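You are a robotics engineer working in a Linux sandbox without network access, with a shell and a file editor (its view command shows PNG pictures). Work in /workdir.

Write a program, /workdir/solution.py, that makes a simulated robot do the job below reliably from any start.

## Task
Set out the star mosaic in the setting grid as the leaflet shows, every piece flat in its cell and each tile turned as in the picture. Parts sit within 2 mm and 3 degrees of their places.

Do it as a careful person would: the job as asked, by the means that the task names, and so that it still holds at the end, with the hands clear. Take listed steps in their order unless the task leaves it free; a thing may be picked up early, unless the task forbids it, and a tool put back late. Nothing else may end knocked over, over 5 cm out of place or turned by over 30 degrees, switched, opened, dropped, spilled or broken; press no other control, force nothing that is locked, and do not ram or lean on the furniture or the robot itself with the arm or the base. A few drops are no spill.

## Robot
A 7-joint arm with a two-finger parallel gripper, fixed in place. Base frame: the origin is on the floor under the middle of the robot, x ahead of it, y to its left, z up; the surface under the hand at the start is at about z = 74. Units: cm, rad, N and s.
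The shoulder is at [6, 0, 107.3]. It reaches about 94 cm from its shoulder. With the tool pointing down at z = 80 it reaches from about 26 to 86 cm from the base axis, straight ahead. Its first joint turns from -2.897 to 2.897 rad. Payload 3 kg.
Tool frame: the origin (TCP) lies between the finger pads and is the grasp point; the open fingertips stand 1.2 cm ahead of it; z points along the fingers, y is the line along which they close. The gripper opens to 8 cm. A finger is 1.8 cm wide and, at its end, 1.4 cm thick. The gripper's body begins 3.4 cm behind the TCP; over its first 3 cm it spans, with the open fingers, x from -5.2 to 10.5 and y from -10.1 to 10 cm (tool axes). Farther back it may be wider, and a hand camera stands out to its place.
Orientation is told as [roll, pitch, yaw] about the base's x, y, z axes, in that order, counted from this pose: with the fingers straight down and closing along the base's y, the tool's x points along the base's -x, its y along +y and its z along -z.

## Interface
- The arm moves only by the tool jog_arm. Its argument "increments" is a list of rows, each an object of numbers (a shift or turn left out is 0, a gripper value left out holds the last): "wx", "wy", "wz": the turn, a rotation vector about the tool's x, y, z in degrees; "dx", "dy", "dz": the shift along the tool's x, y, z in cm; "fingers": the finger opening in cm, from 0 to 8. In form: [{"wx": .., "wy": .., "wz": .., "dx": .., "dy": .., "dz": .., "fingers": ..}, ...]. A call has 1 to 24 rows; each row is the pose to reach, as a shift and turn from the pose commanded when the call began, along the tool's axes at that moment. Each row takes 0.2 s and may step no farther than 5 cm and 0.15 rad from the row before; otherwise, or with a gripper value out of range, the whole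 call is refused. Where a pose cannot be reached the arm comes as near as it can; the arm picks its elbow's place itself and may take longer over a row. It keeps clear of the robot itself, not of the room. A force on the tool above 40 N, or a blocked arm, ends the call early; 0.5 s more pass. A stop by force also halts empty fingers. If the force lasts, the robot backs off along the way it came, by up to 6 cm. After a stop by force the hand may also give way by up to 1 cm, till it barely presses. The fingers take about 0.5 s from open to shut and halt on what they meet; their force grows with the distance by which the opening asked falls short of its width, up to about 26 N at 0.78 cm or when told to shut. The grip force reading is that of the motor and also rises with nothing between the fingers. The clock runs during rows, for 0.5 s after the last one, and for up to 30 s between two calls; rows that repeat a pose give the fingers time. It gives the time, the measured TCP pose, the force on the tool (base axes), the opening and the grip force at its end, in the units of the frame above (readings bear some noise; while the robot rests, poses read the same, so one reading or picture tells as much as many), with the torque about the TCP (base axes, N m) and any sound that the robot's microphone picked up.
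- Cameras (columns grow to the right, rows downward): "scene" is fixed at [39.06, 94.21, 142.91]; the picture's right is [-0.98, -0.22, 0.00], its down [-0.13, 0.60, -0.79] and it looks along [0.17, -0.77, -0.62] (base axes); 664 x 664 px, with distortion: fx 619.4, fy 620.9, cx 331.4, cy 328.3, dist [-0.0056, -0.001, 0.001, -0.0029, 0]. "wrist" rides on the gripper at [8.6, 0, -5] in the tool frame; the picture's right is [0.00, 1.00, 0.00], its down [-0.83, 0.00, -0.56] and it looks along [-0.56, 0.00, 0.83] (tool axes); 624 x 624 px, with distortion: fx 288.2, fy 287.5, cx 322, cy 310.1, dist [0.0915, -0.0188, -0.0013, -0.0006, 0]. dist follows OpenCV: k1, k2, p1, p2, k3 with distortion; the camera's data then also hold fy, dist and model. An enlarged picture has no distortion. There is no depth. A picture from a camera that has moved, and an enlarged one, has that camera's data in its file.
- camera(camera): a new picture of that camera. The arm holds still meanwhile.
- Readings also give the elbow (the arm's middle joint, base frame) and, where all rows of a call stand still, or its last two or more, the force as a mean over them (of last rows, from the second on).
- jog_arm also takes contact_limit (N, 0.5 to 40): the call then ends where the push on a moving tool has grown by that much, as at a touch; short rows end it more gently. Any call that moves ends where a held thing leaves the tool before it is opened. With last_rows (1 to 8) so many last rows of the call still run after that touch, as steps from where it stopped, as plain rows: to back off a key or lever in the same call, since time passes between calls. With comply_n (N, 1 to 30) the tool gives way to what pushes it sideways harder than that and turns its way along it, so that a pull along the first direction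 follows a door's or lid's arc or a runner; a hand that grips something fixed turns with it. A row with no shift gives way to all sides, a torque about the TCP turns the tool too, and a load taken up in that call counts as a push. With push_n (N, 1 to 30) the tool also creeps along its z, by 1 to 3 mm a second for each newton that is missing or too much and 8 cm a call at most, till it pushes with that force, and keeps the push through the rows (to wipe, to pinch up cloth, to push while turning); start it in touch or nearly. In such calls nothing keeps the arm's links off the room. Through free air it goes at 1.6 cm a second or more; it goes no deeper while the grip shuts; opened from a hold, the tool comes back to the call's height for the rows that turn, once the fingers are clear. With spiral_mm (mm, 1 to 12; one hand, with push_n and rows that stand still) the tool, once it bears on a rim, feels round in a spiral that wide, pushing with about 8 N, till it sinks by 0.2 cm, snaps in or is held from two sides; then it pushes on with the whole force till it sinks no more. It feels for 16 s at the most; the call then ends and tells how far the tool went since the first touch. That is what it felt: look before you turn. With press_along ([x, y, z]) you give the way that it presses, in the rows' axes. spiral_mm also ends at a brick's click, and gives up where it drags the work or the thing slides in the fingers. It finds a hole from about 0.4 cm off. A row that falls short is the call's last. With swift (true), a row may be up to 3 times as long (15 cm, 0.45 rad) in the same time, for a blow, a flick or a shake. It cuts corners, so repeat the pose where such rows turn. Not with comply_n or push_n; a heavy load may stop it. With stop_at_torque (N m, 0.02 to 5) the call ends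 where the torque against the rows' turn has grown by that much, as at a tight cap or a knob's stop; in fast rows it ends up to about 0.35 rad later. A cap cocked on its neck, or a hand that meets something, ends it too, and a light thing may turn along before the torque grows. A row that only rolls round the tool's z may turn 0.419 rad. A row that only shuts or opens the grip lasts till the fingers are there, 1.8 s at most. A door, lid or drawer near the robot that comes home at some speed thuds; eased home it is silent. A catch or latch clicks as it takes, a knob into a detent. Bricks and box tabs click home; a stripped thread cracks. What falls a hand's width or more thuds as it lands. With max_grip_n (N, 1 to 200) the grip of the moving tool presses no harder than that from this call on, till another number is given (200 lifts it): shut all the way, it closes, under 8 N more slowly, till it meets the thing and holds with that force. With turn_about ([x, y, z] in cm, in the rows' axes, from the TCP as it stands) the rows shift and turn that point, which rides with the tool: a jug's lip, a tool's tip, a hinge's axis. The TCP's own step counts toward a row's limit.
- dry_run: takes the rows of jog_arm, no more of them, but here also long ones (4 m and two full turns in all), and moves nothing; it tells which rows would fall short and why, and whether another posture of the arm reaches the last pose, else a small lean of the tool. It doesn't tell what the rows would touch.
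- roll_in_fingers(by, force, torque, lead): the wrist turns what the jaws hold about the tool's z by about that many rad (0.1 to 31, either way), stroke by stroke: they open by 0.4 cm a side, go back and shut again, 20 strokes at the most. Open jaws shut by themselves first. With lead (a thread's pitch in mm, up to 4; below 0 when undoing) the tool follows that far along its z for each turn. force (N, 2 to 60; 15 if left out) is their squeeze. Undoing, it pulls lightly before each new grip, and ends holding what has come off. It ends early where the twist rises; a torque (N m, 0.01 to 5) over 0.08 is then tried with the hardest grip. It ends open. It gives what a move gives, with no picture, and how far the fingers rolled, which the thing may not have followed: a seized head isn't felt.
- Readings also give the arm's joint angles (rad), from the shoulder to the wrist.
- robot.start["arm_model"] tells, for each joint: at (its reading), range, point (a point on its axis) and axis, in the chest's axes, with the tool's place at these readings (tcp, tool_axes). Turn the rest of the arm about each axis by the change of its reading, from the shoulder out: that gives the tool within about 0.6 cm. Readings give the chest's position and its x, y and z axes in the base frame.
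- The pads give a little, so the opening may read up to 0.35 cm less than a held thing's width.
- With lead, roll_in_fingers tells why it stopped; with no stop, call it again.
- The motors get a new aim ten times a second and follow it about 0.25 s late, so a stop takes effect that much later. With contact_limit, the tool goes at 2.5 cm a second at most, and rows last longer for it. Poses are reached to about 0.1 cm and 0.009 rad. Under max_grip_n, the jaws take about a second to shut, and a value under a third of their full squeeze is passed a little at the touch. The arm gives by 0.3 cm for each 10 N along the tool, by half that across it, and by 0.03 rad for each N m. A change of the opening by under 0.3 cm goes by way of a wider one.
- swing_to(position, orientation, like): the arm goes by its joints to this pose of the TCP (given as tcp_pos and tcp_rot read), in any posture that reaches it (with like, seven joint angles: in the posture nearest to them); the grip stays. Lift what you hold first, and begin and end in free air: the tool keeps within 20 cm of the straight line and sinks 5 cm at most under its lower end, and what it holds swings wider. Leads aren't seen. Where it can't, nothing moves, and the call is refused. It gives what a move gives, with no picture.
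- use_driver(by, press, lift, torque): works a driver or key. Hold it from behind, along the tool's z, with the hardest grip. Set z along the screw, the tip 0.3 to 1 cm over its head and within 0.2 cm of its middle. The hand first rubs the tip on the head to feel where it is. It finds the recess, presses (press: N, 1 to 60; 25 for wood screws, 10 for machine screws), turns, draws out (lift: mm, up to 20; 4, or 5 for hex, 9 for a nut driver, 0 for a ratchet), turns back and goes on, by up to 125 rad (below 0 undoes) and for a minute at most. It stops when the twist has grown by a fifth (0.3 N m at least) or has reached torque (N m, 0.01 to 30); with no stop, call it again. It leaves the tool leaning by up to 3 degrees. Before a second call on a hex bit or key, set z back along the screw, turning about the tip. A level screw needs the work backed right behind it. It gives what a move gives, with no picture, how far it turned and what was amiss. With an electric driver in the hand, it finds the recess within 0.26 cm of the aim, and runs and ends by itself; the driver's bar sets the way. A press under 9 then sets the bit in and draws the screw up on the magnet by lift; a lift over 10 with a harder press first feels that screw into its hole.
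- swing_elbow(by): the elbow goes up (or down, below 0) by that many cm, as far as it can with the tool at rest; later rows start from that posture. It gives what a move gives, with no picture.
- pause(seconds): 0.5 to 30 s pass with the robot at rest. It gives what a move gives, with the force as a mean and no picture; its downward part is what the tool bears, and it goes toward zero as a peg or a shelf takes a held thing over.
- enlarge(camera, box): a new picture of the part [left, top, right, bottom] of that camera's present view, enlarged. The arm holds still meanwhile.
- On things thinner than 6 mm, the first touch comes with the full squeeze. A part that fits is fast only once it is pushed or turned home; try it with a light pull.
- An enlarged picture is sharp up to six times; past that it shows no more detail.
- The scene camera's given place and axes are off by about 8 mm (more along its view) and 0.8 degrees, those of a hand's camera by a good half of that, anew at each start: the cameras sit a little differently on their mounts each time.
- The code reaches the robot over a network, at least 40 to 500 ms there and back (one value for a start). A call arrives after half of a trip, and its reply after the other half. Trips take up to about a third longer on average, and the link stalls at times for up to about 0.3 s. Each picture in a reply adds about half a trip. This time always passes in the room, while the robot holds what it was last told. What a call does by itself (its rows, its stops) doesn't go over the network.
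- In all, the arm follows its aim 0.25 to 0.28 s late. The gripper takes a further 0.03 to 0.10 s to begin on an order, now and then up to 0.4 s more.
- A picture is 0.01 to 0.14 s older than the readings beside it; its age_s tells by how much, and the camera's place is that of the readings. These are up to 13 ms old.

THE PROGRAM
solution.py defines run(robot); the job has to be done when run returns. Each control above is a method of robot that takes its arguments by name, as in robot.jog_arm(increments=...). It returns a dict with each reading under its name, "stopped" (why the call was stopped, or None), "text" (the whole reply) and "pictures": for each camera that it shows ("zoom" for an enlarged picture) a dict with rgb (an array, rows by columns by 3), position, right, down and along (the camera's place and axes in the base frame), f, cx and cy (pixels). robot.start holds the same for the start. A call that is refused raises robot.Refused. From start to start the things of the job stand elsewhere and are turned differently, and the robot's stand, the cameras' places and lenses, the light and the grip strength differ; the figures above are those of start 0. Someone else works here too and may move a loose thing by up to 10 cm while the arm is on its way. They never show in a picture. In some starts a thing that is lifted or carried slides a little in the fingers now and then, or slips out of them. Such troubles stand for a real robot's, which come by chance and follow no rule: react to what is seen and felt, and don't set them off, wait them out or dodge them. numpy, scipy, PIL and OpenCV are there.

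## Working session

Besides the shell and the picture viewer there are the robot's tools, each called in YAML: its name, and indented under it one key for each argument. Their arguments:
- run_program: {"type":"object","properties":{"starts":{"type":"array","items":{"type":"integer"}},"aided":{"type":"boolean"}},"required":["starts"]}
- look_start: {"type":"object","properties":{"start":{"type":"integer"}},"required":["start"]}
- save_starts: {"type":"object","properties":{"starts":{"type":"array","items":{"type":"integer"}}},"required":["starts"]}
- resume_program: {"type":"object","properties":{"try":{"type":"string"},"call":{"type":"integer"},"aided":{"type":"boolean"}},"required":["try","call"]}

Start 0 reads:
time: 0.0
tcp_pos: [37.28, 41.73, 100.64]
tcp_rot: [0.0, 0.0, 0.0]
wrist_force: [0.9, -0.3, 0.8]
torque: [-0.01, -0.03, -0.01]
finger_gap: 7.99
grip_force: 0.1
joint angles: [0.92, 0.0, 0.009, 2.246, 0.0, 0.895, 0.929]
elbow: [11.07, 6.75, 138.83]
chest position: [0.01, -0.01, 107.31]
chest axes: [[1.0, 0.0, 0.0], [0.0, 1.0, 0.0], [0.0, 0.0, 1.0]]
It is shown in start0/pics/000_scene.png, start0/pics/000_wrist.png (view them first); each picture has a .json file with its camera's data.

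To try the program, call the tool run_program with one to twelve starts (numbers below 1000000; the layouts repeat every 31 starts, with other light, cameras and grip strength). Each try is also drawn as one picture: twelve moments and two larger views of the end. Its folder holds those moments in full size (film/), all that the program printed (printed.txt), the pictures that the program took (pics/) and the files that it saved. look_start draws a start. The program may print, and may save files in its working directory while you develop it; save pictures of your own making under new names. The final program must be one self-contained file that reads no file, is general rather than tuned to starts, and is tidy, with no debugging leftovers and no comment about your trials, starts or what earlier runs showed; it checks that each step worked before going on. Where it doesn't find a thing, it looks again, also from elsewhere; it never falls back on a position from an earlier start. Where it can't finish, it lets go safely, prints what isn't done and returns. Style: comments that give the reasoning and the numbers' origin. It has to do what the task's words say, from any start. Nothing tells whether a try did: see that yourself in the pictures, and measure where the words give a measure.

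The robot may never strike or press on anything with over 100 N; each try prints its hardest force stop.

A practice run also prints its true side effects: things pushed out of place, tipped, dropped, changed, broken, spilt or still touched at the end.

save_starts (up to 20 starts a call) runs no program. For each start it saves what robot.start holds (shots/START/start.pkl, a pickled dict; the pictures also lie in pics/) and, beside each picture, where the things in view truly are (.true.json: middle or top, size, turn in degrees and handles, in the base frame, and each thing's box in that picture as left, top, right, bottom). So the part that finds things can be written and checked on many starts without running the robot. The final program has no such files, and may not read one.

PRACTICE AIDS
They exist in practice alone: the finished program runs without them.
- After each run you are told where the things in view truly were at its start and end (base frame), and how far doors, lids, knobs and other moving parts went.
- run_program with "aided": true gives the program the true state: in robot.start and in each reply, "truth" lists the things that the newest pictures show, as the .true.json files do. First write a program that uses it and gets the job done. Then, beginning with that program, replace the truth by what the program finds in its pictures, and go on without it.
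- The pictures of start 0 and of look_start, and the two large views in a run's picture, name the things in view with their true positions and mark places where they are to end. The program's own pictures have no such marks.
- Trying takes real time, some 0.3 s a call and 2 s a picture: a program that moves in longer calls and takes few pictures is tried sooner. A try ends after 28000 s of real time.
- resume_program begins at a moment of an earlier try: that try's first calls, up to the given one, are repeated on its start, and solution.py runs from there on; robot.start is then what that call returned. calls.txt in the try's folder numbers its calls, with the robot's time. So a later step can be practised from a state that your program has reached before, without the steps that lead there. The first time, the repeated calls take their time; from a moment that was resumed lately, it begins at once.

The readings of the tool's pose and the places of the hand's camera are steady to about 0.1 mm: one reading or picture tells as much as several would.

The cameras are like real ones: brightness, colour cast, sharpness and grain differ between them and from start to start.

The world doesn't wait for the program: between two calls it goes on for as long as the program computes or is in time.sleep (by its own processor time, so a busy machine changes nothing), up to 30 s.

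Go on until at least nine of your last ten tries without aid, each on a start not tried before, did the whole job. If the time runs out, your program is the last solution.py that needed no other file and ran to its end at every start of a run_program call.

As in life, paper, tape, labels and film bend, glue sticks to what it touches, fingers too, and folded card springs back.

```bash
cd /workdir; ls -laR . | head -50; cat start0/pics/*.json; nproc; free -g; python3 -c "import cv2, scipy, numpy; print(cv2.__version__, scipy.__version__, numpy.__version__)"
```

```text
.:
total 16
drwxr-xr-x  4 agent agent 4096 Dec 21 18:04 .
drwxr-xr-x 22 root  root  4096 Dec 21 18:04 ..
drwxr-xr-x  2 agent agent 4096 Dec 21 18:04 pics
drwxr-xr-x  3 agent agent 4096 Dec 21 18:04 start0

./pics:
total 8
drwxr-xr-x 2 agent agent 4096 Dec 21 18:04 .
drwxr-xr-x 4 agent agent 4096 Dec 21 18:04 ..

./start0:
total 12
drwxr-xr-x 3 agent agent 4096 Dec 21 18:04 .
drwxr-xr-x 4 agent agent 4096 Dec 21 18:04 ..
drwxr-xr-x 2 agent agent 4096 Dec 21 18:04 pics

./start0/pics:
total 1056
drwxr-xr-x 2 agent agent   4096 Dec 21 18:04 .
drwxr-xr-x 3 agent agent   4096 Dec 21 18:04 ..
-rw-r--r-- 1 agent agent    274 Jan  1  1970 000_scene.json
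-rw-r--r-- 1 agent agent 595179 Jan  1  1970 000_scene.png
-rw-r--r-- 1 agent agent    273 Jan  1  1970 000_wrist.json
-rw-r--r-- 1 agent agent 464963 Jan  1  1970 000_wrist.png
{"position": [39.06, 94.21, 142.91], "right": [-0.9758, -0.2185, 0.0], "down": [-0.1347, 0.6019, -0.7872], "along": [0.172, -0.7681, -0.6168], "f": 619.4, "cx": 331.4, "cy": 328.3, "fy": 620.9, "dist": [-0.0056, -0.001, 0.001, -0.0029, 0], "model": "radial", "age_s": 0.114}{"position": [28.63, 41.72, 105.78], "right": [0.0005, 1.0, 0.0016], "down": [0.8282, -0.0013, 0.5604], "along": [0.5604, 0.0011, -0.8282], "f": 288.2, "cx": 322.0, "cy": 310.1, "fy": 287.5, "dist": [0.0915, -0.0188, -0.0013, -0.0006, 0], "model": "radial", "age_s": 0.121}2
               total        used        free      shared  buff/cache   available
Mem:               3           0           3           0           0           3
Swap:              0           0           0
4.12.0 1.16.1 2.3.5
```

View /workdir/start0/pics/000_scene.png

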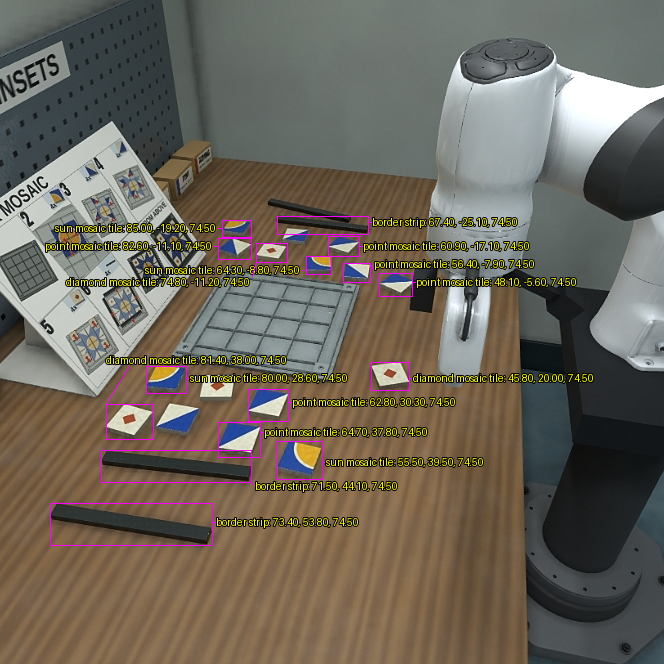

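View /workdir/start0/pics/000_wrist.png

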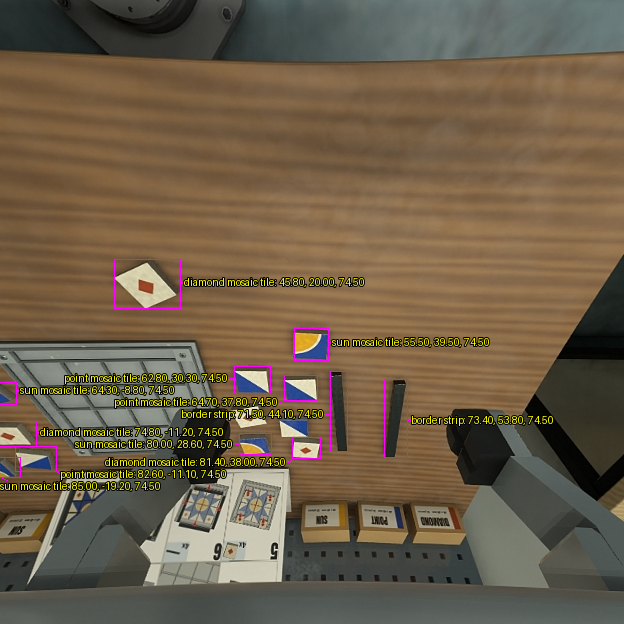

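save_starts:
  starts: [0,1,2,3,4,5,6,7,8,9,10,11,12,13,14,15,16,17,18,19]

```text
shots/0: start.pkl, pics/000_scene.true.json, pics/000_wrist.true.json
shots/1: start.pkl, pics/000_scene.true.json, pics/000_wrist.true.json
shots/2: start.pkl, pics/000_scene.true.json, pics/000_wrist.true.json
shots/3: start.pkl, pics/000_scene.true.json, pics/000_wrist.true.json
shots/4: start.pkl, pics/000_scene.true.json, pics/000_wrist.true.json
shots/5: start.pkl, pics/000_scene.true.json, pics/000_wrist.true.json
shots/6: start.pkl, pics/000_scene.true.json, pics/000_wrist.true.json
shots/7: start.pkl, pics/000_scene.true.json, pics/000_wrist.true.json
shots/8: start.pkl, pics/000_scene.true.json, pics/000_wrist.true.json
shots/9: start.pkl, pics/000_scene.true.json, pics/000_wrist.true.json
shots/10: start.pkl, pics/000_scene.true.json, pics/000_wrist.true.json
shots/11: start.pkl, pics/000_scene.true.json, pics/000_wrist.true.json
shots/12: start.pkl, pics/000_scene.true.json, pics/000_wrist.true.json
shots/13: start.pkl, pics/000_scene.true.json, pics/000_wrist.true.json
shots/14: start.pkl, pics/000_scene.true.json, pics/000_wrist.true.json
shots/15: start.pkl, pics/000_scene.true.json, pics/000_wrist.true.json
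shots/16: start.pkl, pics/000_scene.true.json, pics/000_wrist.true.json
shots/17: start.pkl, pics/000_scene.true.json, pics/000_wrist.true.json
shots/18: start.pkl, pics/000_scene.true.json, pics/000_wrist.true.json
shots/19: start.pkl, pics/000_scene.true.json, pics/000_wrist.true.json
```

look_start:
  start: 1

```text
time: 0.0
tcp_pos: [24.44, 43.07, 107.91]
tcp_rot: [0.0, 0.0, 0.0]
wrist_force: [0.1, 0.9, 0.0]
torque: [0.03, 0.02, 0.0]
finger_gap: 8.01
grip_force: 0.0
joint angles: [1.155, -0.243, 0.009, 2.318, 0.002, 1.066, 1.164]
elbow: [6.22, 0.35, 139.83]
chest position: [-0.01, 0.0, 107.29]
chest axes: [[1.0, 0.0004, 0.0], [-0.0004, 1.0, 0.0], [0.0, 0.0, 1.0]]
pictures: runs/002_start1/pics/000_scene.png, runs/002_start1/pics/000_wrist.png
```

```bash
cd /workdir; ls -R shots/0; cat shots/0/pics/000_scene.true.json; echo; cat shots/0/pics/000_wrist.true.json | head -c 1500; python3 -c "
import pickle
d=pickle.load(open('shots/0/start.pkl','rb'))
for k,v in d.items():
    if k!='pictures': print(k,':',v)
for k,v in d['pictures'].items():
    print(k,{a:(b if a!='rgb' else b.shape) for a,b in v.items()})
"
```

```text
shots/0:
pics
start.pkl

shots/0/pics:
000_scene.json
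000_scene.png
000_scene.true.json
000_wrist.json
000_wrist.png
000_wrist.true.json
{"time_s": 0.0, "things": [{"name": "sun mosaic tile", "centre": [55.5, 39.5, 74.5], "size": [4.8, 4.8, 1.0], "yaw": -4.0, "tilt": 0, "foot_top_z": [74.0, 75.0], "box": [277, 441, 322, 479]}, {"name": "point mosaic tile", "centre": [48.1, -5.6, 74.5], "size": [4.8, 4.8, 1.0], "yaw": 64.0, "tilt": 0, "foot_top_z": [74.0, 75.0], "box": [379, 273, 412, 296]}, {"name": "point mosaic tile", "centre": [62.8, 30.3, 74.5], "size": [4.8, 4.8, 1.0], "yaw": 89.0, "tilt": 0, "foot_top_z": [74.0, 75.0], "box": [248, 389, 288, 421]}, {"name": "diamond mosaic tile", "centre": [81.4, 38.0, 74.5], "size": [4.8, 4.8, 1.0], "yaw": -97.0, "tilt": 0, "foot_top_z": [74.0, 75.0], "box": [106, 404, 153, 439]}, {"name": "border strip", "centre": [73.4, 53.8, 74.5], "size": [20.4, 1.8, 1.0], "yaw": 3.0, "tilt": 0, "foot_top_z": [74.0, 75.0], "box": [50, 503, 212, 545]}, {"name": "sun mosaic tile", "centre": [64.3, -8.8, 74.5], "size": [4.8, 4.8, 1.0], "yaw": 15.0, "tilt": 0, "foot_top_z": [74.0, 75.0], "box": [306, 256, 331, 274]}, {"name": "point mosaic tile", "centre": [64.7, 37.8, 74.5], "size": [4.8, 4.8, 1.0], "yaw": 92.0, "tilt": 0, "foot_top_z": [74.0, 75.0], "box": [218, 422, 260, 457]}, {"name": "point mosaic tile", "centre": [56.4, -7.9, 74.5], "size": [4.8, 4.8, 1.0], "yaw": -175.0, "tilt": 0, "foot_top_z": [74.0, 75.0], "box": [343, 263, 370, 282]}, {"name": "diamond mosaic tile", "centre": [45.8, 20.0, 74.5], "size": [4.8, 4.8, 1.0], "yaw": 25.0, "tilt": 0, "foot_top_z": [74.0, 75.0], "box": [371, 362, 409, 390]}, {"name": "border strip", "centre": [71.5, 44.1, 74.5], "size": [20.4, 1.8, 1.0], "yaw": 5.0, "tilt": 0, "foot_top_z": [74.0, 75.0], "box": [101, 450, 251, 482]}, {"name": "sun mosaic tile", "centre":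 [80.0, 28.6, 74.5], "size": [4.8, 4.8, 1.0], "yaw": 96.0, "tilt": 0, "foot_top_z": [74.0, 75.0], "box": [146, 366, 186, 393]}, {"name": "point mosaic tile", "centre": [82.6, -11.1, 74.5], "size": [4.8, 4.8, 1.0], "yaw": 162.0, "tilt": 0, "foot_top_z": [74.0, 75.0], "box": [218, 238, 251, 259]}, {"name": "point mosaic tile", "centre": [60.9, -17.1, 74.5], "size": [4.8, 4.8, 1.0], "yaw": 73.0, "tilt": 0, "foot_top_z": [74.0, 75.0], "box": [328, 236, 359, 256]}, {"name": "diamond mosaic tile", "centre": [74.8, -11.2, 74.5], "size": [4.8, 4.8, 1.0], "yaw": -93.0, "tilt": 0, "foot_top_z": [74.0, 75.0], "box": [256, 243, 287, 262]}, {"name": "border strip", "centre": [67.4, -25.1, 74.5], "size": [20.4, 1.8, 1.0], "yaw": 0.0, "tilt": 0, "foot_top_z": [74.0, 75.0], "box": [277, 216, 368, 234]}, {"name": "sun mosaic tile", "centre": [85.0, -19.2, 74.5], "size": [4.8, 4.8, 1.0], "yaw": 90.0, "tilt": 0, "foot_top_z": [74.0, 75.0], "box": [222, 220, 251, 237]}]}
{"time_s": 0.0, "things": [{"name": "sun mosaic tile", "centre": [55.5, 39.5, 74.5], "size": [4.8, 4.8, 1.0], "yaw": -4.0, "tilt": 0, "foot_top_z": [74.0, 75.0], "box": [294, 328, 328, 360]}, {"name": "point mosaic tile", "centre": [48.1, -5.6, 74.5], "size": [4.8, 4.8, 1.0], "yaw": 64.0, "tilt": 0, "foot_top_z": [74.0, 75.0]}, {"name": "point mosaic tile", "centre": [62.8, 30.3, 74.5], "size": [4.8, 4.8, 1.0], "yaw": 89.0, "tilt": 0, "foot_top_z": [74.0, 75.0], "box": [234, 366, 270, 393]}, {"name": "diamond mosaic tile", "centre": [81.4, 38.0, 74.5], "size": [4.8, 4.8, 1.0], "yaw": -97.0, "tilt": 0, "foot_top_z": [74.0, 75.0], "box": [292, 437, 320, 458]}, {"name": "border strip", "centre": [73.4, 53.8, 74.5], "size": [20.4, 1.8, 1.0], "yaw": 3.0, "tilt": 0, "foot_top_z": [74.0, 75.0], "box": [384, 379, 407, 457]}, {"name":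 "sun mosaic tile", "centre": [64.3, -8.8, 74.5], "size": [4.8, 4.8, 1.0], "yaw": 15.0, "tilt": 0, "foot_top_z": [74.0, 75.0], "box": [-3, 382, 16, 404]}, {"name": "point mosaic tile", "centre": [64.7, 37.8, 74.5], "size": [4.8, 4.8, 1.0], "yaw": 92.0, "tilt": 0, "foot_top_z": [74.0, 75.0], "box": [284, 375, 317, 400]}, {"name": "point mosaic tile", "centre": [56.4, -7.9, 74.5], "size": [4.8, 4.8, 1.0], "yaw": -175.0, "tilt": 0, "foot_top_z": [74.0, 75.0]}, {"name": "diamond mosaic tile", "centre": [45.8, 20.0, 74.5], "size": [4.8, 4.8, 1.0], "yaw": 25.0, "tilt": 0, "foot_top_z": [74.0, 75.0], "box": [114, 259, 180, 308]}, {"name": "border strip", "centrestopped : None
text : time: 0.0
tcp_pos: [37.28, 41.73, 100.64]
tcp_rot: [0.0, 0.0, 0.0]
wrist_force: [0.9, -0.3, 0.8]
torque: [-0.01, -0.03, -0.01]
finger_gap: 7.99
grip_force: 0.1
joint angles: [0.92, 0.0, 0.009, 2.246, 0.0, 0.895, 0.929]
elbow: [11.07, 6.75, 138.83]
chest position: [0.01, -0.01, 107.31]
chest axes: [[1.0, 0.0, 0.0], [0.0, 1.0, 0.0], [0.0, 0.0, 1.0]]
time : 0.0
tcp_pos : [37.28, 41.73, 100.64]
tcp_rot : [0.0, 0.0, 0.0]
wrist_force : [0.9, -0.3, 0.8]
torque : [-0.01, -0.03, -0.01]
finger_gap : 7.99
grip_force : 0.1
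joint angles : [0.92, 0.0, 0.009, 2.246, 0.0, 0.895, 0.929]
elbow : [11.07, 6.75, 138.83]
chest position : [0.01, -0.01, 107.31]
chest axes : [[1.0, 0.0, 0.0], [0.0, 1.0, 0.0], [0.0, 0.0, 1.0]]
arm_model : {'at': [0.91944, -0.00017, 0.0082, 2.24606, 0.0, 0.89588, 0.92764], 'range': [[-2.86234, 2.86234], [-1.72788, 1.72788], [-2.86234, 2.86234], [0.10472, 3.03687], [-2.86234, 2.86234], [-0.57596, 3.12414], [-3.64774, 2.07694]], 'point': [[6.0, 0.0, 0.0], [6.0, 0.0, 0.0], [6.0, 0.0, 31.6], [10.94, 6.6, 31.6], [32.01, 34.71, 14.04], [32.01, 34.71, 14.04], [37.29, 41.75, 3.34]], 'axis': [[0.0, 0.0, 1.0], [-0.7953, 0.6062, 0.0], [-0.0001, -0.0001, 1.0], [-0.8002, 0.5997, 0.0], [0.4681, 0.6247, -0.6251], [-0.8003, 0.5996, -0.0001], [-0.0001, -0.0002, -1.0]], 'slides': [False, False, False, False, False, False, False], 'tcp': [37.29, 41.75, -6.66], 'tool_axes': [[-1.0, -0.0001, 0.0001], [-0.0001, 1.0, -0.0002], [-0.0001, -0.0002, -1.0]]}
scene {'position': array([ 39.06,  94.21, 142.91]), 'right': array([-0.9758, -0.2185,  0.    ]), 'down': array([-0.1347,  0.6019, -0.7872]), 'along': array([ 0.172 , -0.7681, -0.6168]), 'f': 619.4, 'cx': 331.4, 'cy': 328.3, 'fy': 620.9, 'dist': array([-0.0056, -0.001 ,  0.001 , -0.0029,  0.    ]), 'model': 'radial', 'age_s': 0.114, 'rgb': (664, 664, 3)}
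wrist {'position': array([ 28.63,  41.72, 105.78]), 'right': array([5.0e-04, 1.0e+00, 1.6e-03]), 'down': array([ 0.8282, -0.0013,  0.5604]), 'along': array([ 0.5604,  0.0011, -0.8282]), 'f': 288.2, 'cx': 322.0, 'cy': 310.1, 'fy': 287.5, 'dist': array([ 0.0915, -0.0188, -0.0013, -0.0006,  0.    ]), 'model': 'radial', 'age_s': 0.121, 'rgb': (624, 624, 3)}
```

View /workdir/runs/002_start1/pics/000_scene.png

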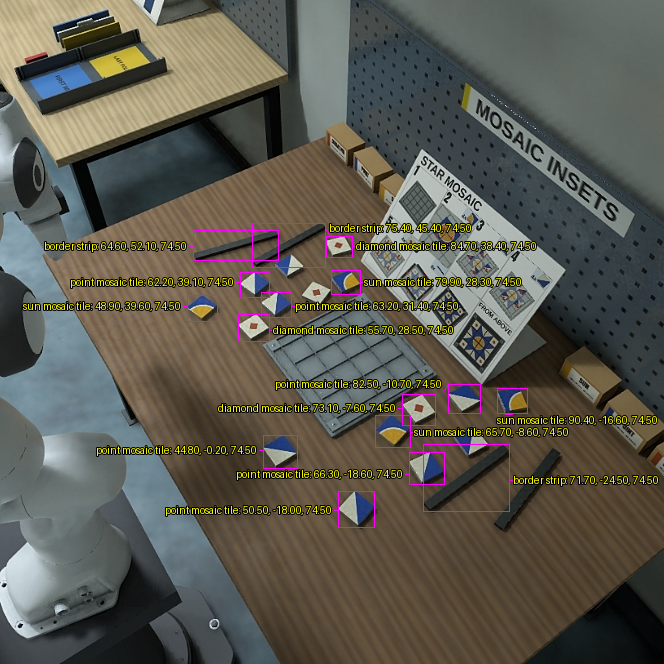

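```bash
cd /workdir; mkdir -p tmp; cat > tmp/mont.py <<'E'
import pickle,numpy as np,cv2,json
ims=[]
for s in range(20):
    d=pickle.load(open(f'shots/{s}/start.pkl','rb'))
    p=d['pictures']['scene'];w=d['pictures']['wrist']
    print(s,d['tcp_pos'],d['chest position'],p['position'],p['along'],p['f'],p['rgb'].shape,w['f'],w['rgb'].shape, w['dist'])
    ims.append(cv2.resize(p['rgb'][...,::-1],(500,500),interpolation=cv2.INTER_AREA))
for k in range(2):
    a=ims[k*9:k*9+9]
    cv2.imwrite(f'tmp/m{k}.png',np.vstack([np.hstack(a[i*3:i*3+3]) for i in range(3)]))
E
python3 tmp/mont.py
```

```text
0 [37.28, 41.73, 100.64] [0.01, -0.01, 107.31] [ 39.06  94.21 142.91] [ 0.172  -0.7681 -0.6168] 619.4 (664, 664, 3) 288.2 (624, 624, 3) [ 0.0915 -0.0188 -0.0013 -0.0006  0.    ]
1 [24.44, 43.07, 107.91] [-0.01, 0.0, 107.29] [ 14.67 -59.42 201.67] [ 0.3358  0.4947 -0.8016] 732.3 (664, 664, 3) 288.2 (624, 624, 3) [ 0.0915 -0.0188 -0.0013 -0.0006  0.    ]
2 [45.73, 14.81, 100.64] [0.0, -0.01, 107.3] [ 23.63 -55.05 160.88] [ 0.3377  0.5919 -0.7318] 587.9 (664, 664, 3) 288.2 (624, 624, 3) [ 0.0915 -0.0188 -0.0013 -0.0006  0.    ]
3 [30.15, 38.24, 99.24] [0.0, 0.0, 107.31] [ 24.66 111.88 165.63] [ 0.2358 -0.73   -0.6415] 887.5 (664, 664, 3) 288.2 (624, 624, 3) [ 0.0915 -0.0188 -0.0013 -0.0006  0.    ]
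4 [46.64, 13.3, 105.48] [0.0, -0.0, 107.3] [  6.02  73.74 144.15] [ 0.5596 -0.561  -0.61  ] 597.3 (664, 664, 3) 288.2 (624, 624, 3) [ 0.0915 -0.0188 -0.0013 -0.0006  0.    ]
5 [45.19, -21.36, 100.33] [-0.02, 0.01, 107.33] [ 23.64  65.7  170.27] [ 0.3727 -0.4586 -0.8067] 607.5 (664, 664, 3) 288.2 (624, 624, 3) [ 0.0915 -0.0188 -0.0013 -0.0006  0.    ]
6 [27.25, 47.17, 103.59] [-0.0, -0.0, 107.29] [ 14.02 -54.06 148.75] [ 0.4249  0.6316 -0.6485] 551.5 (664, 664, 3) 288.2 (624, 624, 3) [ 0.0915 -0.0188 -0.0013 -0.0006  0.    ]
7 [20.57, 43.1, 101.59] [-0.01, 0.0, 107.3] [ 45.71  95.93 152.74] [ 0.0601 -0.7136 -0.698 ] 636.3 (664, 664, 3) 288.2 (624, 624, 3) [ 0.0915 -0.0188 -0.0013 -0.0006  0.    ]
8 [48.35, -3.84, 99.88] [0.02, -0.0, 107.28] [ 21.81  63.08 166.27] [ 0.4059 -0.4627 -0.7881] 575.4 (664, 664, 3) 288.2 (624, 624, 3) [ 0.0915 -0.0188 -0.0013 -0.0006  0.    ]
9 [53.27, 8.11, 101.02] [0.0, -0.01, 107.3] [ 94.63  37.48 147.61] [-0.3498 -0.6898 -0.6339] 715.2 (664, 664, 3) 288.2 (624, 624, 3) [ 0.0915 -0.0188 -0.0013 -0.0006  0.    ]
10 [45.26, -7.35, 98.78] [-0.0, -0.0, 107.29] [  0.56  74.95 147.26] [ 0.5634 -0.5516 -0.6151] 573.6 (664, 664, 3) 288.2 (624, 624, 3) [ 0.0915 -0.0188 -0.0013 -0.0006  0.    ]
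11 [46.9, 12.41, 105.76] [0.0, 0.01, 107.29] [ 48.14  80.17 161.85] [ 0.0747 -0.5968 -0.7989] 621.6 (664, 664, 3) 288.2 (624, 624, 3) [ 0.0915 -0.0188 -0.0013 -0.0006  0.    ]
12 [43.92, 20.58, 102.73] [-0.0, -0.0, 107.3] [ 36.33  92.11 141.93] [ 0.1934 -0.756  -0.6253] 631.4 (664, 664, 3) 288.2 (624, 624, 3) [ 0.0915 -0.0188 -0.0013 -0.0006  0.    ]
13 [50.55, 1.91, 107.08] [-0.01, -0.0, 107.29] [ 21.63  60.52 165.16] [ 0.3569 -0.3952 -0.8464] 628.2 (664, 664, 3) 288.2 (624, 624, 3) [ 0.0915 -0.0188 -0.0013 -0.0006  0.    ]
14 [54.12, -13.38, 108.35] [0.01, -0.01, 107.3] [ 26.05  86.91 149.99] [ 0.274  -0.6867 -0.6733] 701.6 (664, 664, 3) 288.2 (624, 624, 3) [ 0.0915 -0.0188 -0.0013 -0.0006  0.    ]
15 [36.62, 40.39, 99.09] [-0.01, -0.01, 107.29] [ 44.63  91.38 144.14] [ 0.1101 -0.7519 -0.65  ] 653.4 (664, 664, 3) 288.2 (624, 624, 3) [ 0.0915 -0.0188 -0.0013 -0.0006  0.    ]
16 [48.45, 2.77, 102.94] [-0.01, -0.02, 107.29] [ 36.59  79.19 153.66] [ 0.1874 -0.6478 -0.7384] 647.8 (664, 664, 3) 288.2 (624, 624, 3) [ 0.0915 -0.0188 -0.0013 -0.0006  0.    ]
17 [27.28, 33.88, 100.13] [-0.02, -0.01, 107.31] [  4.85 -61.51 154.23] [ 0.493   0.6197 -0.6107] 523.5 (664, 664, 3) 288.2 (624, 624, 3) [ 0.0915 -0.0188 -0.0013 -0.0006  0.    ]
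18 [41.15, 33.73, 102.41] [0.02, 0.01, 107.29] [ 13.22 -51.85 162.78] [ 0.4262  0.5408 -0.7252] 554.6 (664, 664, 3) 288.2 (624, 624, 3) [ 0.0915 -0.0188 -0.0013 -0.0006  0.    ]
19 [43.06, 22.35, 102.14] [0.0, 0.0, 107.29] [ 36.83  86.89 145.34] [ 0.2426 -0.7069 -0.6644] 673.9 (664, 664, 3) 288.2 (624, 624, 3) [ 0.0915 -0.0188 -0.0013 -0.0006  0.    ]
```

View /workdir/tmp/m0.png

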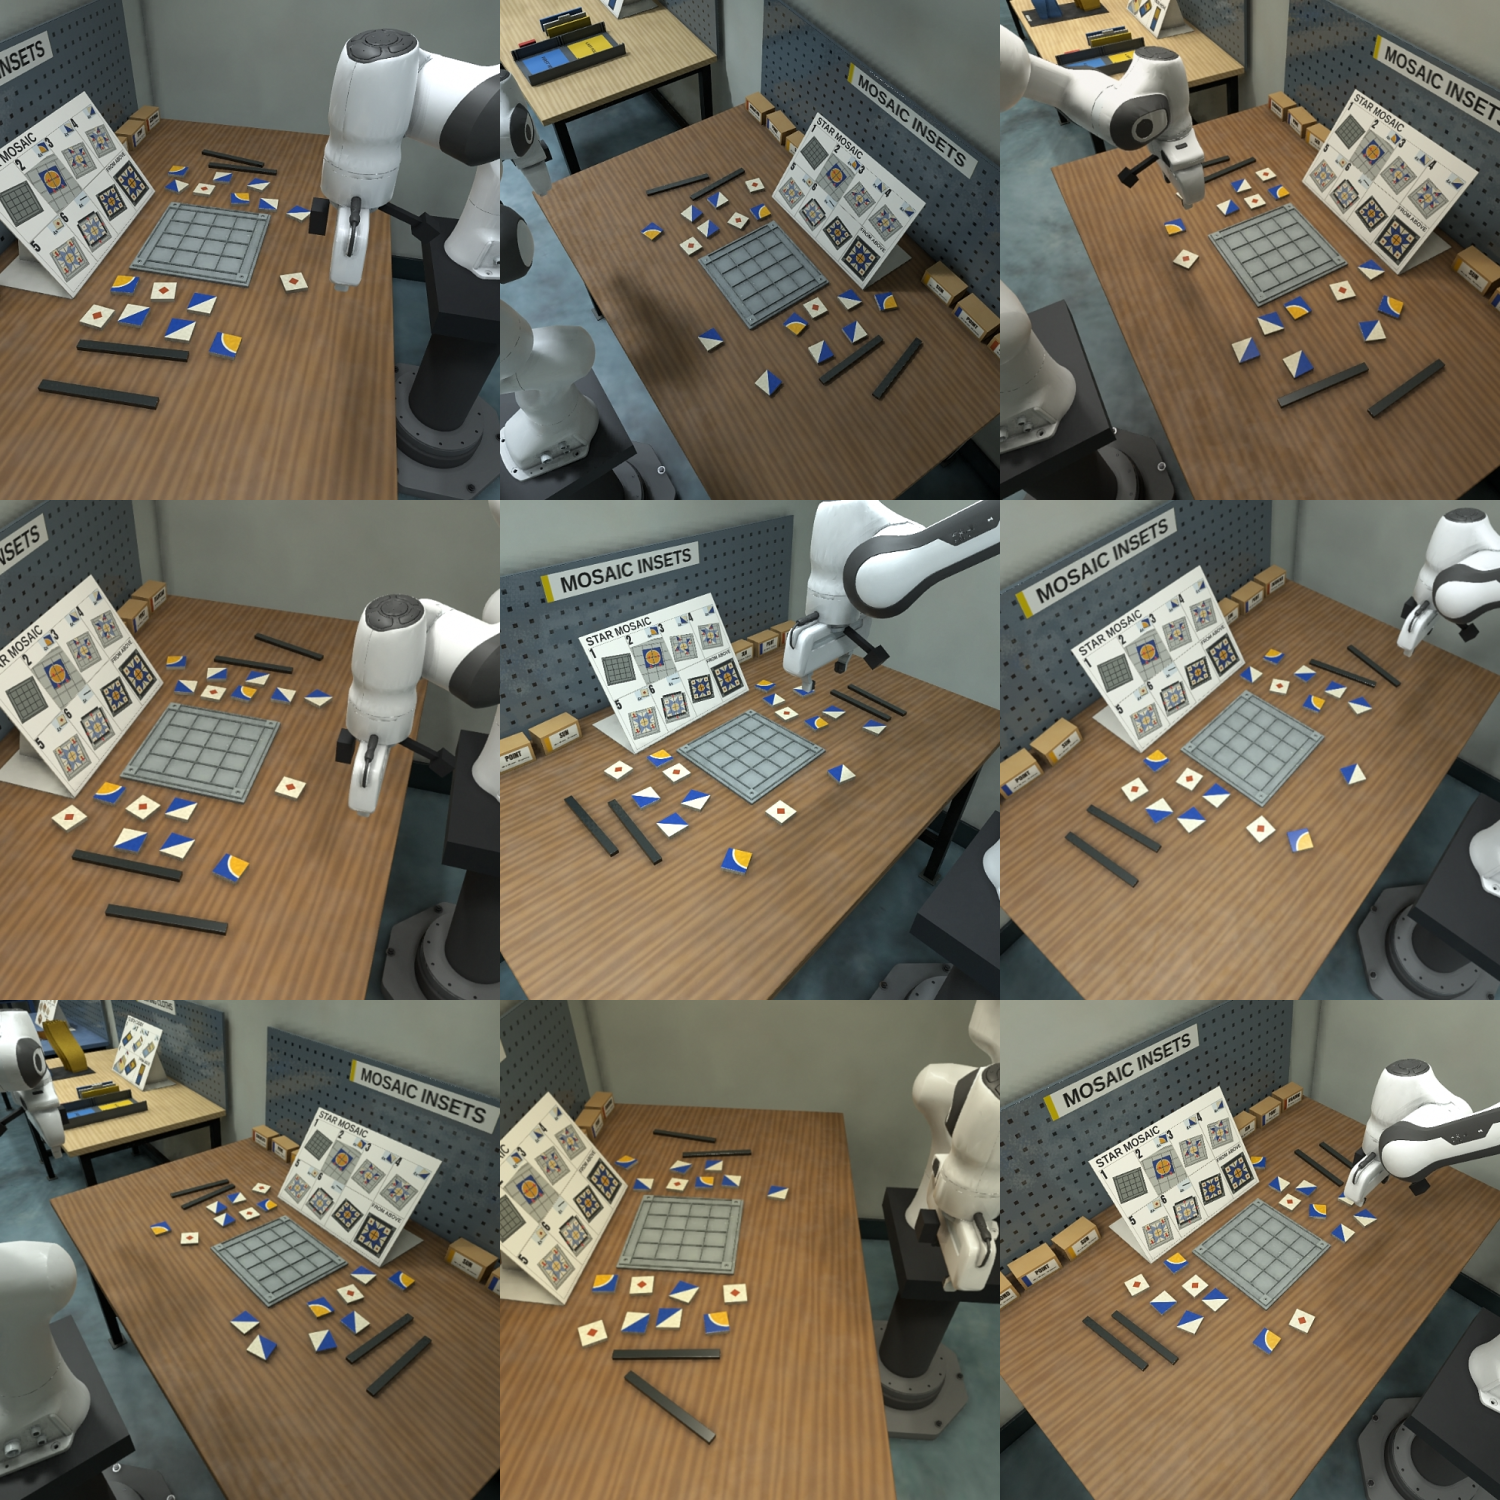

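```bash
cd /workdir; cat > tmp/tr.py <<'E'
import json,numpy as np,cv2
img=np.full((1000,1400,3),255,np.uint8)
allp=[]
for s in range(20):
    t={}
    for c in ('scene','wrist'):
        for th in json.load(open(f'shots/{s}/pics/000_{c}.true.json'))['things']:
            t[tuple(th['centre'])]=th
    print(s,len(t),sorted(set(th['name'] for th in t.values())), set(th['centre'][2] for th in t.values()), 'maxr',max(np.hypot(k[0]-6,k[1]) for k in t))
    for k,th in t.items():
        col={'sun':(0,160,255),'poi':(255,0,0),'dia':(0,0,255),'bor':(0,0,0)}.get(th['name'][:3],(0,255,0))
        a=np.radians(th['yaw']);R=np.array([[np.cos(a),-np.sin(a)],[np.sin(a),np.cos(a)]])
        P=(np.array([[1,1],[1,-1],[-1,-1],[-1,1]])*np.array(th['size'][:2])/2)@R.T+k[:2]
        cv2.polylines(img,[np.int32(np.c_[700-P[:,1]*10+100,1100-P[:,0]*10])],True,col,1)
for r in (80,85,90): cv2.circle(img,(800,1100-60),r*10,(0,200,0))
cv2.imwrite('tmp/all.png',img)
E
python3 tmp/tr.py
cat > solution.py <<'E'
import numpy as np, cv2, pickle
def run(robot):
    s=robot.start
    print(s['text'])
    r=robot.enlarge(camera='scene',box=[60,130,330,350])
    r=robot.enlarge(camera='scene',box=[80,170,200,290])
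    r=robot.enlarge(camera='scene',box=[170,150,290,270])
    r=robot.enlarge(camera='scene',box=[130,230,250,350])
    r=robot.enlarge(camera='scene',box=[210,200,330,320])
    print(r['text']); print({k:v for k,v in r['pictures']['zoom'].items() if k!='rgb'}, r['pictures']['zoom']['rgb'].shape)
    r=robot.swing_to(position=[62,10,105],orientation=[0,-0.45,0])
    print(r['text'])
    r=robot.camera(camera='wrist')
    print(r['text']); print({k:v for k,v in r['pictures']['wrist'].items() if k!='rgb'})
    r=robot.enlarge(camera='wrist',box=[170,200,470,500])
    r=robot.swing_to(position=[70,10,100],orientation=[0,0.0,0])
    print(r['text'])
    r=robot.camera(camera='wrist')
    r=robot.enlarge(camera='wrist',box=[170,50,470,350])
    print(r['text']); print({k:v for k,v in r['pictures']['zoom'].items() if k!='rgb'}, r['pictures']['zoom']['rgb'].shape)
    r=robot.jog_arm(increments=[{'dz':1}])
    print(r['text'], r['pictures'].keys())
    print(r.keys())
E
```

```text
0 16 ['border strip', 'diamond mosaic tile', 'point mosaic tile', 'sun mosaic tile'] {74.5} maxr 86.2392022226551
1 16 ['border strip', 'diamond mosaic tile', 'point mosaic tile', 'sun mosaic tile'] {74.5} maxr 87.56854458080254
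2 16 ['border strip', 'diamond mosaic tile', 'point mosaic tile', 'sun mosaic tile'] {74.5} maxr 84.747271342504
3 16 ['border strip', 'diamond mosaic tile', 'point mosaic tile', 'sun mosaic tile'] {74.5} maxr 87.46485008276181
4 16 ['border strip', 'diamond mosaic tile', 'point mosaic tile', 'sun mosaic tile'] {74.5} maxr 87.31093860450706
5 16 ['border strip', 'diamond mosaic tile', 'point mosaic tile', 'sun mosaic tile'] {74.5} maxr 88.11384681195118
6 16 ['border strip', 'diamond mosaic tile', 'point mosaic tile', 'sun mosaic tile'] {74.5} maxr 87.96783503076566
7 16 ['border strip', 'diamond mosaic tile', 'point mosaic tile', 'sun mosaic tile'] {74.5} maxr 86.02569383620221
8 16 ['border strip', 'diamond mosaic tile', 'point mosaic tile', 'sun mosaic tile'] {74.5} maxr 87.4348328756909
9 16 ['border strip', 'diamond mosaic tile', 'point mosaic tile', 'sun mosaic tile'] {74.5} maxr 88.27236260574428
10 16 ['border strip', 'diamond mosaic tile', 'point mosaic tile', 'sun mosaic tile'] {74.5} maxr 84.26986412710062
11 16 ['border strip', 'diamond mosaic tile', 'point mosaic tile', 'sun mosaic tile'] {74.5} maxr 86.60496521562722
12 16 ['border strip', 'diamond mosaic tile', 'point mosaic tile', 'sun mosaic tile'] {74.5} maxr 86.26946157244753
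13 16 ['border strip', 'diamond mosaic tile', 'point mosaic tile', 'sun mosaic tile'] {74.5} maxr 85.81311088639079
14 16 ['border strip', 'diamond mosaic tile', 'point mosaic tile', 'sun mosaic tile'] {74.5} maxr 87.54296088207207
15 16 ['border strip', 'diamond mosaic tile', 'point mosaic tile', 'sun mosaic tile'] {74.5} maxr 84.34619137815294
16 16 ['border strip', 'diamond mosaic tile', 'point mosaic tile', 'sun mosaic tile'] {74.5} maxr 86.92122870737619
17 16 ['border strip', 'diamond mosaic tile', 'point mosaic tile', 'sun mosaic tile'] {74.5} maxr 86.8986766297393
18 16 ['border strip', 'diamond mosaic tile', 'point mosaic tile', 'sun mosaic tile'] {74.5} maxr 84.39016530378406
19 16 ['border strip', 'diamond mosaic tile', 'point mosaic tile', 'sun mosaic tile'] {74.5} maxr 87.02786909950169
```

View /workdir/tmp/all.png

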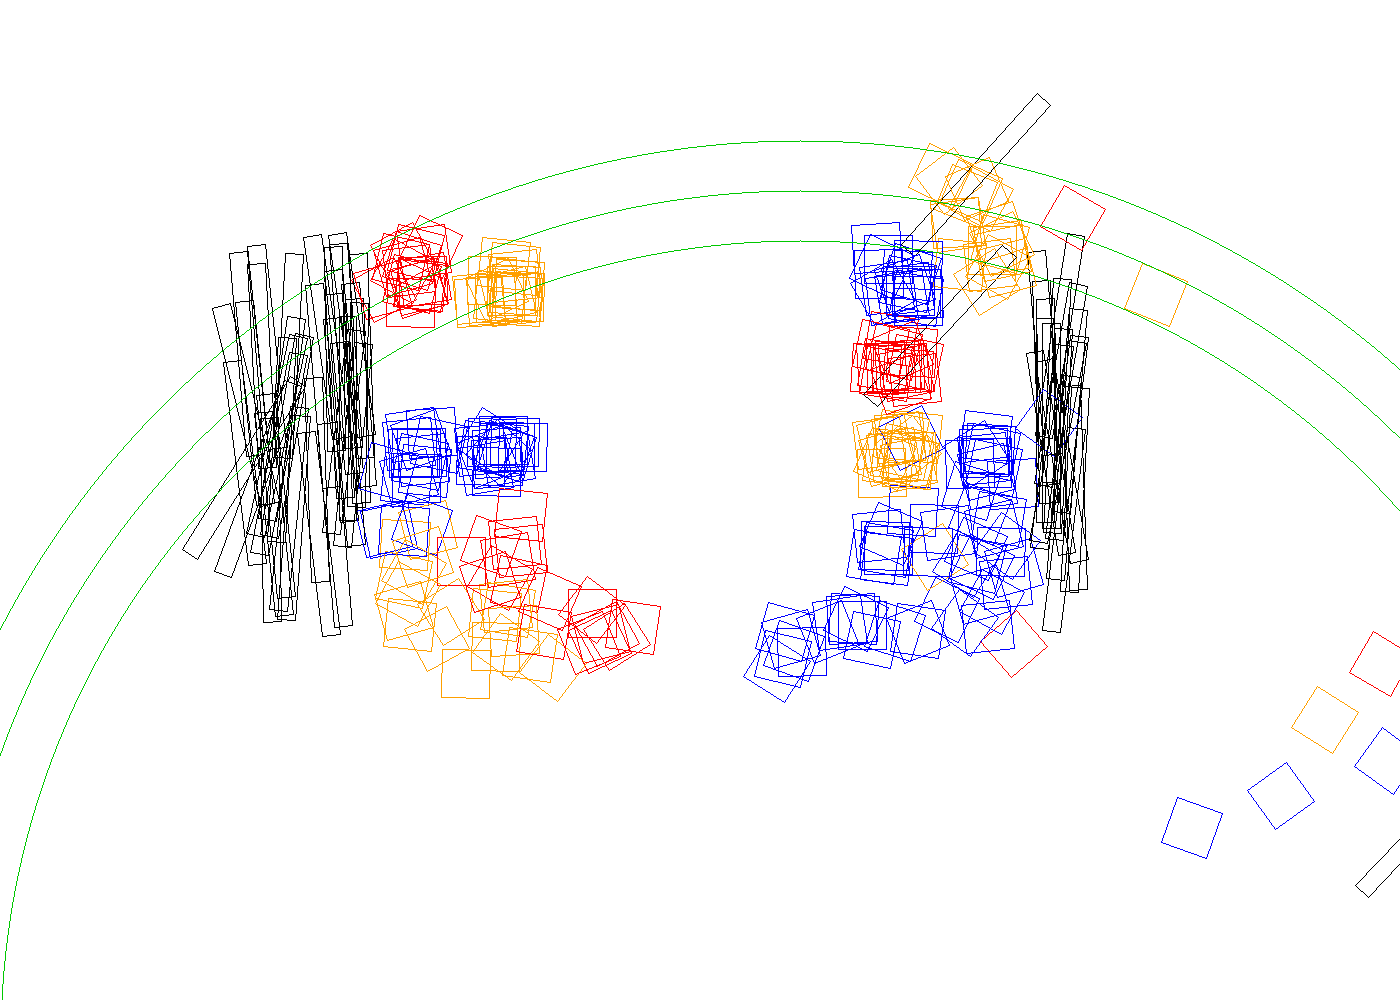

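run_program:
  starts: [4]
  aided: true

```text
start 4: the program ran to its end; ended at 10 s after 12 calls; force stops 0; side effects: none; picture: runs/003_start4/film.png
truly, at the start (base frame, cm): sun mosaic tile middle [46.1, 36.3, 74.5], turned 28.0 degrees; point mosaic tile middle [51.7, -20.6, 74.5], turned 95.0 degrees; point mosaic tile middle [64.3, 31.2, 74.5], turned 112.0 degrees; diamond mosaic tile middle [84.8, 37.6, 74.5], turned -82.0 degrees; border strip middle [74.4, 51.1, 74.5], turned -3.0 degrees; sun mosaic tile middle [63.9, -11.0, 74.5], turned -13.0 degrees; point mosaic tile middle [62.1, 39.3, 74.5], turned 85.0 degrees; point mosaic tile middle [46.8, 1.5, 74.5], turned 164.0 degrees; diamond mosaic tile middle [48.7, 20.8, 74.5], turned 0.0 degrees; border strip middle [66.8, 45.6, 74.5], turned -7.0 degrees; sun mosaic tile middle [81.5, 28.1, 74.5], turned 86.0 degrees; point mosaic tile middle [80.1, -11.6, 74.5], turned 171.0 degrees; point mosaic tile middle [63.7, -18.7, 74.5], turned 90.0 degrees; diamond mosaic tile middle [72.6, -8.7, 74.5], turned -100.0 degrees; border strip middle [61.0, -27.5, 74.5], turned -3.0 degrees; sun mosaic tile middle [87.5, -15.8, 74.5], turned 98.0 degrees
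truly, at the end (base frame, cm): sun mosaic tile middle [46.1, 36.3, 74.5], turned 28.0 degrees; point mosaic tile middle [51.7, -20.6, 74.5], turned 95.0 degrees; point mosaic tile middle [64.3, 31.2, 74.5], turned 112.0 degrees; diamond mosaic tile middle [84.8, 37.6, 74.5], turned -82.0 degrees; border strip middle [74.4, 51.1, 74.5], turned -3.0 degrees; sun mosaic tile middle [63.9, -11.0, 74.5], turned -13.0 degrees; point mosaic tile middle [62.1, 39.3, 74.5], turned 85.0 degrees; point mosaic tile middle [46.8, 1.5, 74.5], turned 164.0 degrees; diamond mosaic tile middle [48.7, 20.8, 74.5], turned 0.0 degrees; border strip middle [66.8, 45.6, 74.5], turned -7.0 degrees; sun mosaic tile middle [81.5, 28.1, 74.5], turned 86.0 degrees; point mosaic tile middle [80.1, -11.6, 74.5], turned 171.0 degrees; point mosaic tile middle [63.7, -18.7, 74.5], turned 90.0 degrees; diamond mosaic tile middle [72.6, -8.7, 74.5], turned -100.0 degrees; border strip middle [61.0, -27.5, 74.5], turned -3.0 degrees; sun mosaic tile middle [87.5, -15.8, 74.5], turned 98.0 degrees
 0.0
joint angles: [0.305, -0.342, 0.012, 2.48, 0.005, 1.004, 0.312]
elbow: [3.2, -0.82, 140.04]
chest position: [0.0, -0.0, 107.3]
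chest axes: [[1.0, 0.0, 0.0], [0.0, 1.0, 0.0], [0.0, 0.0, 1.0]]
5.54 times; it has an f, cx and cy of its own
{'position': array([  6.02,  73.74, 144.15]), 'right': array([-0.708 , -0.7062,  0.    ]), 'down': array([-0.4308,  0.4319, -0.7924]), 'along': array([ 0.5596, -0.561 , -0.61  ]), 'f': 3306.8, 'cx': 671.1, 'cy': 709.5, 'age_s': 0.074} (664, 664, 3)
time: 4.3
tcp_pos: [62.02, 9.99, 105.01]
tcp_rot: [-0.002, -0.445, 0.003]
wrist_force: [-0.1, -0.3, -1.1]
torque: [-0.02, 0.02, 0.01]
finger_gap: 8.01
grip_force: 0.0
joint angles: [0.197, -0.07, -0.019, 2.365, -0.192, 0.415, 0.333]
elbow: [11.76, 1.04, 139.54]
chest position: [0.01, -0.0, 107.3]
chest axes: [[1.0, 0.0, 0.0], [0.0, 1.0, 0.0], [0.0, 0.0, 1.0]]
taken
{'position': array([ 52.1 ,   9.98, 105.92]), 'right': array([-2.3e-03,  1.0e+00, -7.0e-04]), 'down': array([0.5037, 0.0018, 0.8639]), 'along': array([ 0.8639,  0.0016, -0.5037]), 'f': 288.2, 'cx': 322.0, 'cy': 310.1, 'fy': 287.5, 'dist': array([ 0.0915, -0.0188, -0.0013, -0.0006,  0.    ]), 'model': 'radial', 'age_s': 0.033}
time: 7.4
tcp_pos: [70.01, 9.99, 99.99]
tcp_rot: [0.0, 0.004, 0.0]
wrist_force: [0.2, -0.3, 0.1]
torque: [-0.04, 0.01, 0.01]
finger_gap: 8.01
grip_force: 0.0
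joint angles: [0.209, 0.367, -0.063, 1.758, 0.026, 1.021, 0.138]
elbow: [24.62, 3.65, 133.79]
chest position: [0.01, -0.0, 107.3]
chest axes: [[1.0, 0.0, 0.0], [0.0, 1.0, 0.0], [0.0, 0.0, 1.0]]
2.13 times; it has an f, cx and cy of its own
{'position': array([ 61.43,   9.99, 105.13]), 'right': array([-7.e-04,  1.e+00, -5.e-04]), 'down': array([0.8278, 0.0009, 0.561 ]), 'along': array([ 5.610e-01,  1.000e-04, -8.278e-01]), 'f': 613.6, 'cx': 315.6, 'cy': 531.3, 'age_s': 0.028} (624, 624, 3)
time: 9.5
tcp_pos: [70.01, 9.96, 98.98]
tcp_rot: [0.0, 0.002, 0.0]
wrist_force: [-0.2, -0.3, 1.0]
torque: [-0.01, 0.01, -0.02]
finger_gap: 8.01
grip_force: 0.0
joint angles: [0.209, 0.377, -0.061, 1.77, 0.026, 0.997, 0.138]
elbow: [25.02, 3.74, 133.5]
joints allow a turn about the tool's z of: [2.094, -4.363]
chest position: [0.0, -0.0, 107.3]
chest axes: [[1.0, 0.0, 0.0], [0.0, 1.0, 0.0], [0.0, 0.0, 1.0]] dict_keys([])
dict_keys(['stopped', 'text', 'time', 'tcp_pos', 'tcp_rot', 'wrist_force', 'torque', 'finger_gap', 'grip_force', 'joint angles', 'elbow', "joints allow a turn about the tool's z of", 'chest position', 'chest axes', 'truth', 'pictures'])
```

```bash
cd /workdir; ls runs/003_start4 runs/003_start4/pics; cat runs/003_start4/calls.txt
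```

```text
runs/003_start4:
calls.txt
film
film.png
pics
printed.txt
solution.py

runs/003_start4/pics:
000_scene.json
000_scene.png
000_wrist.json
000_wrist.png
001_zoom.json
001_zoom.png
002_zoom.json
002_zoom.png
003_zoom.json
003_zoom.png
004_zoom.json
004_zoom.png
005_zoom.json
005_zoom.png
007_wrist.json
007_wrist.png
008_zoom.json
008_zoom.png
011_wrist.json
011_wrist.png
012_zoom.json
012_zoom.png
1 0.2 s enlarge
2 0.7 s enlarge
3 1.3 s enlarge
4 1.8 s enlarge
5 2.3 s enlarge
6 4.3 s swing_to
7 4.7 s camera
8 5.2 s enlarge
9 7.4 s swing_to
10 7.7 s camera
11 8.2 s enlarge
12 9.5 s jog_arm
```

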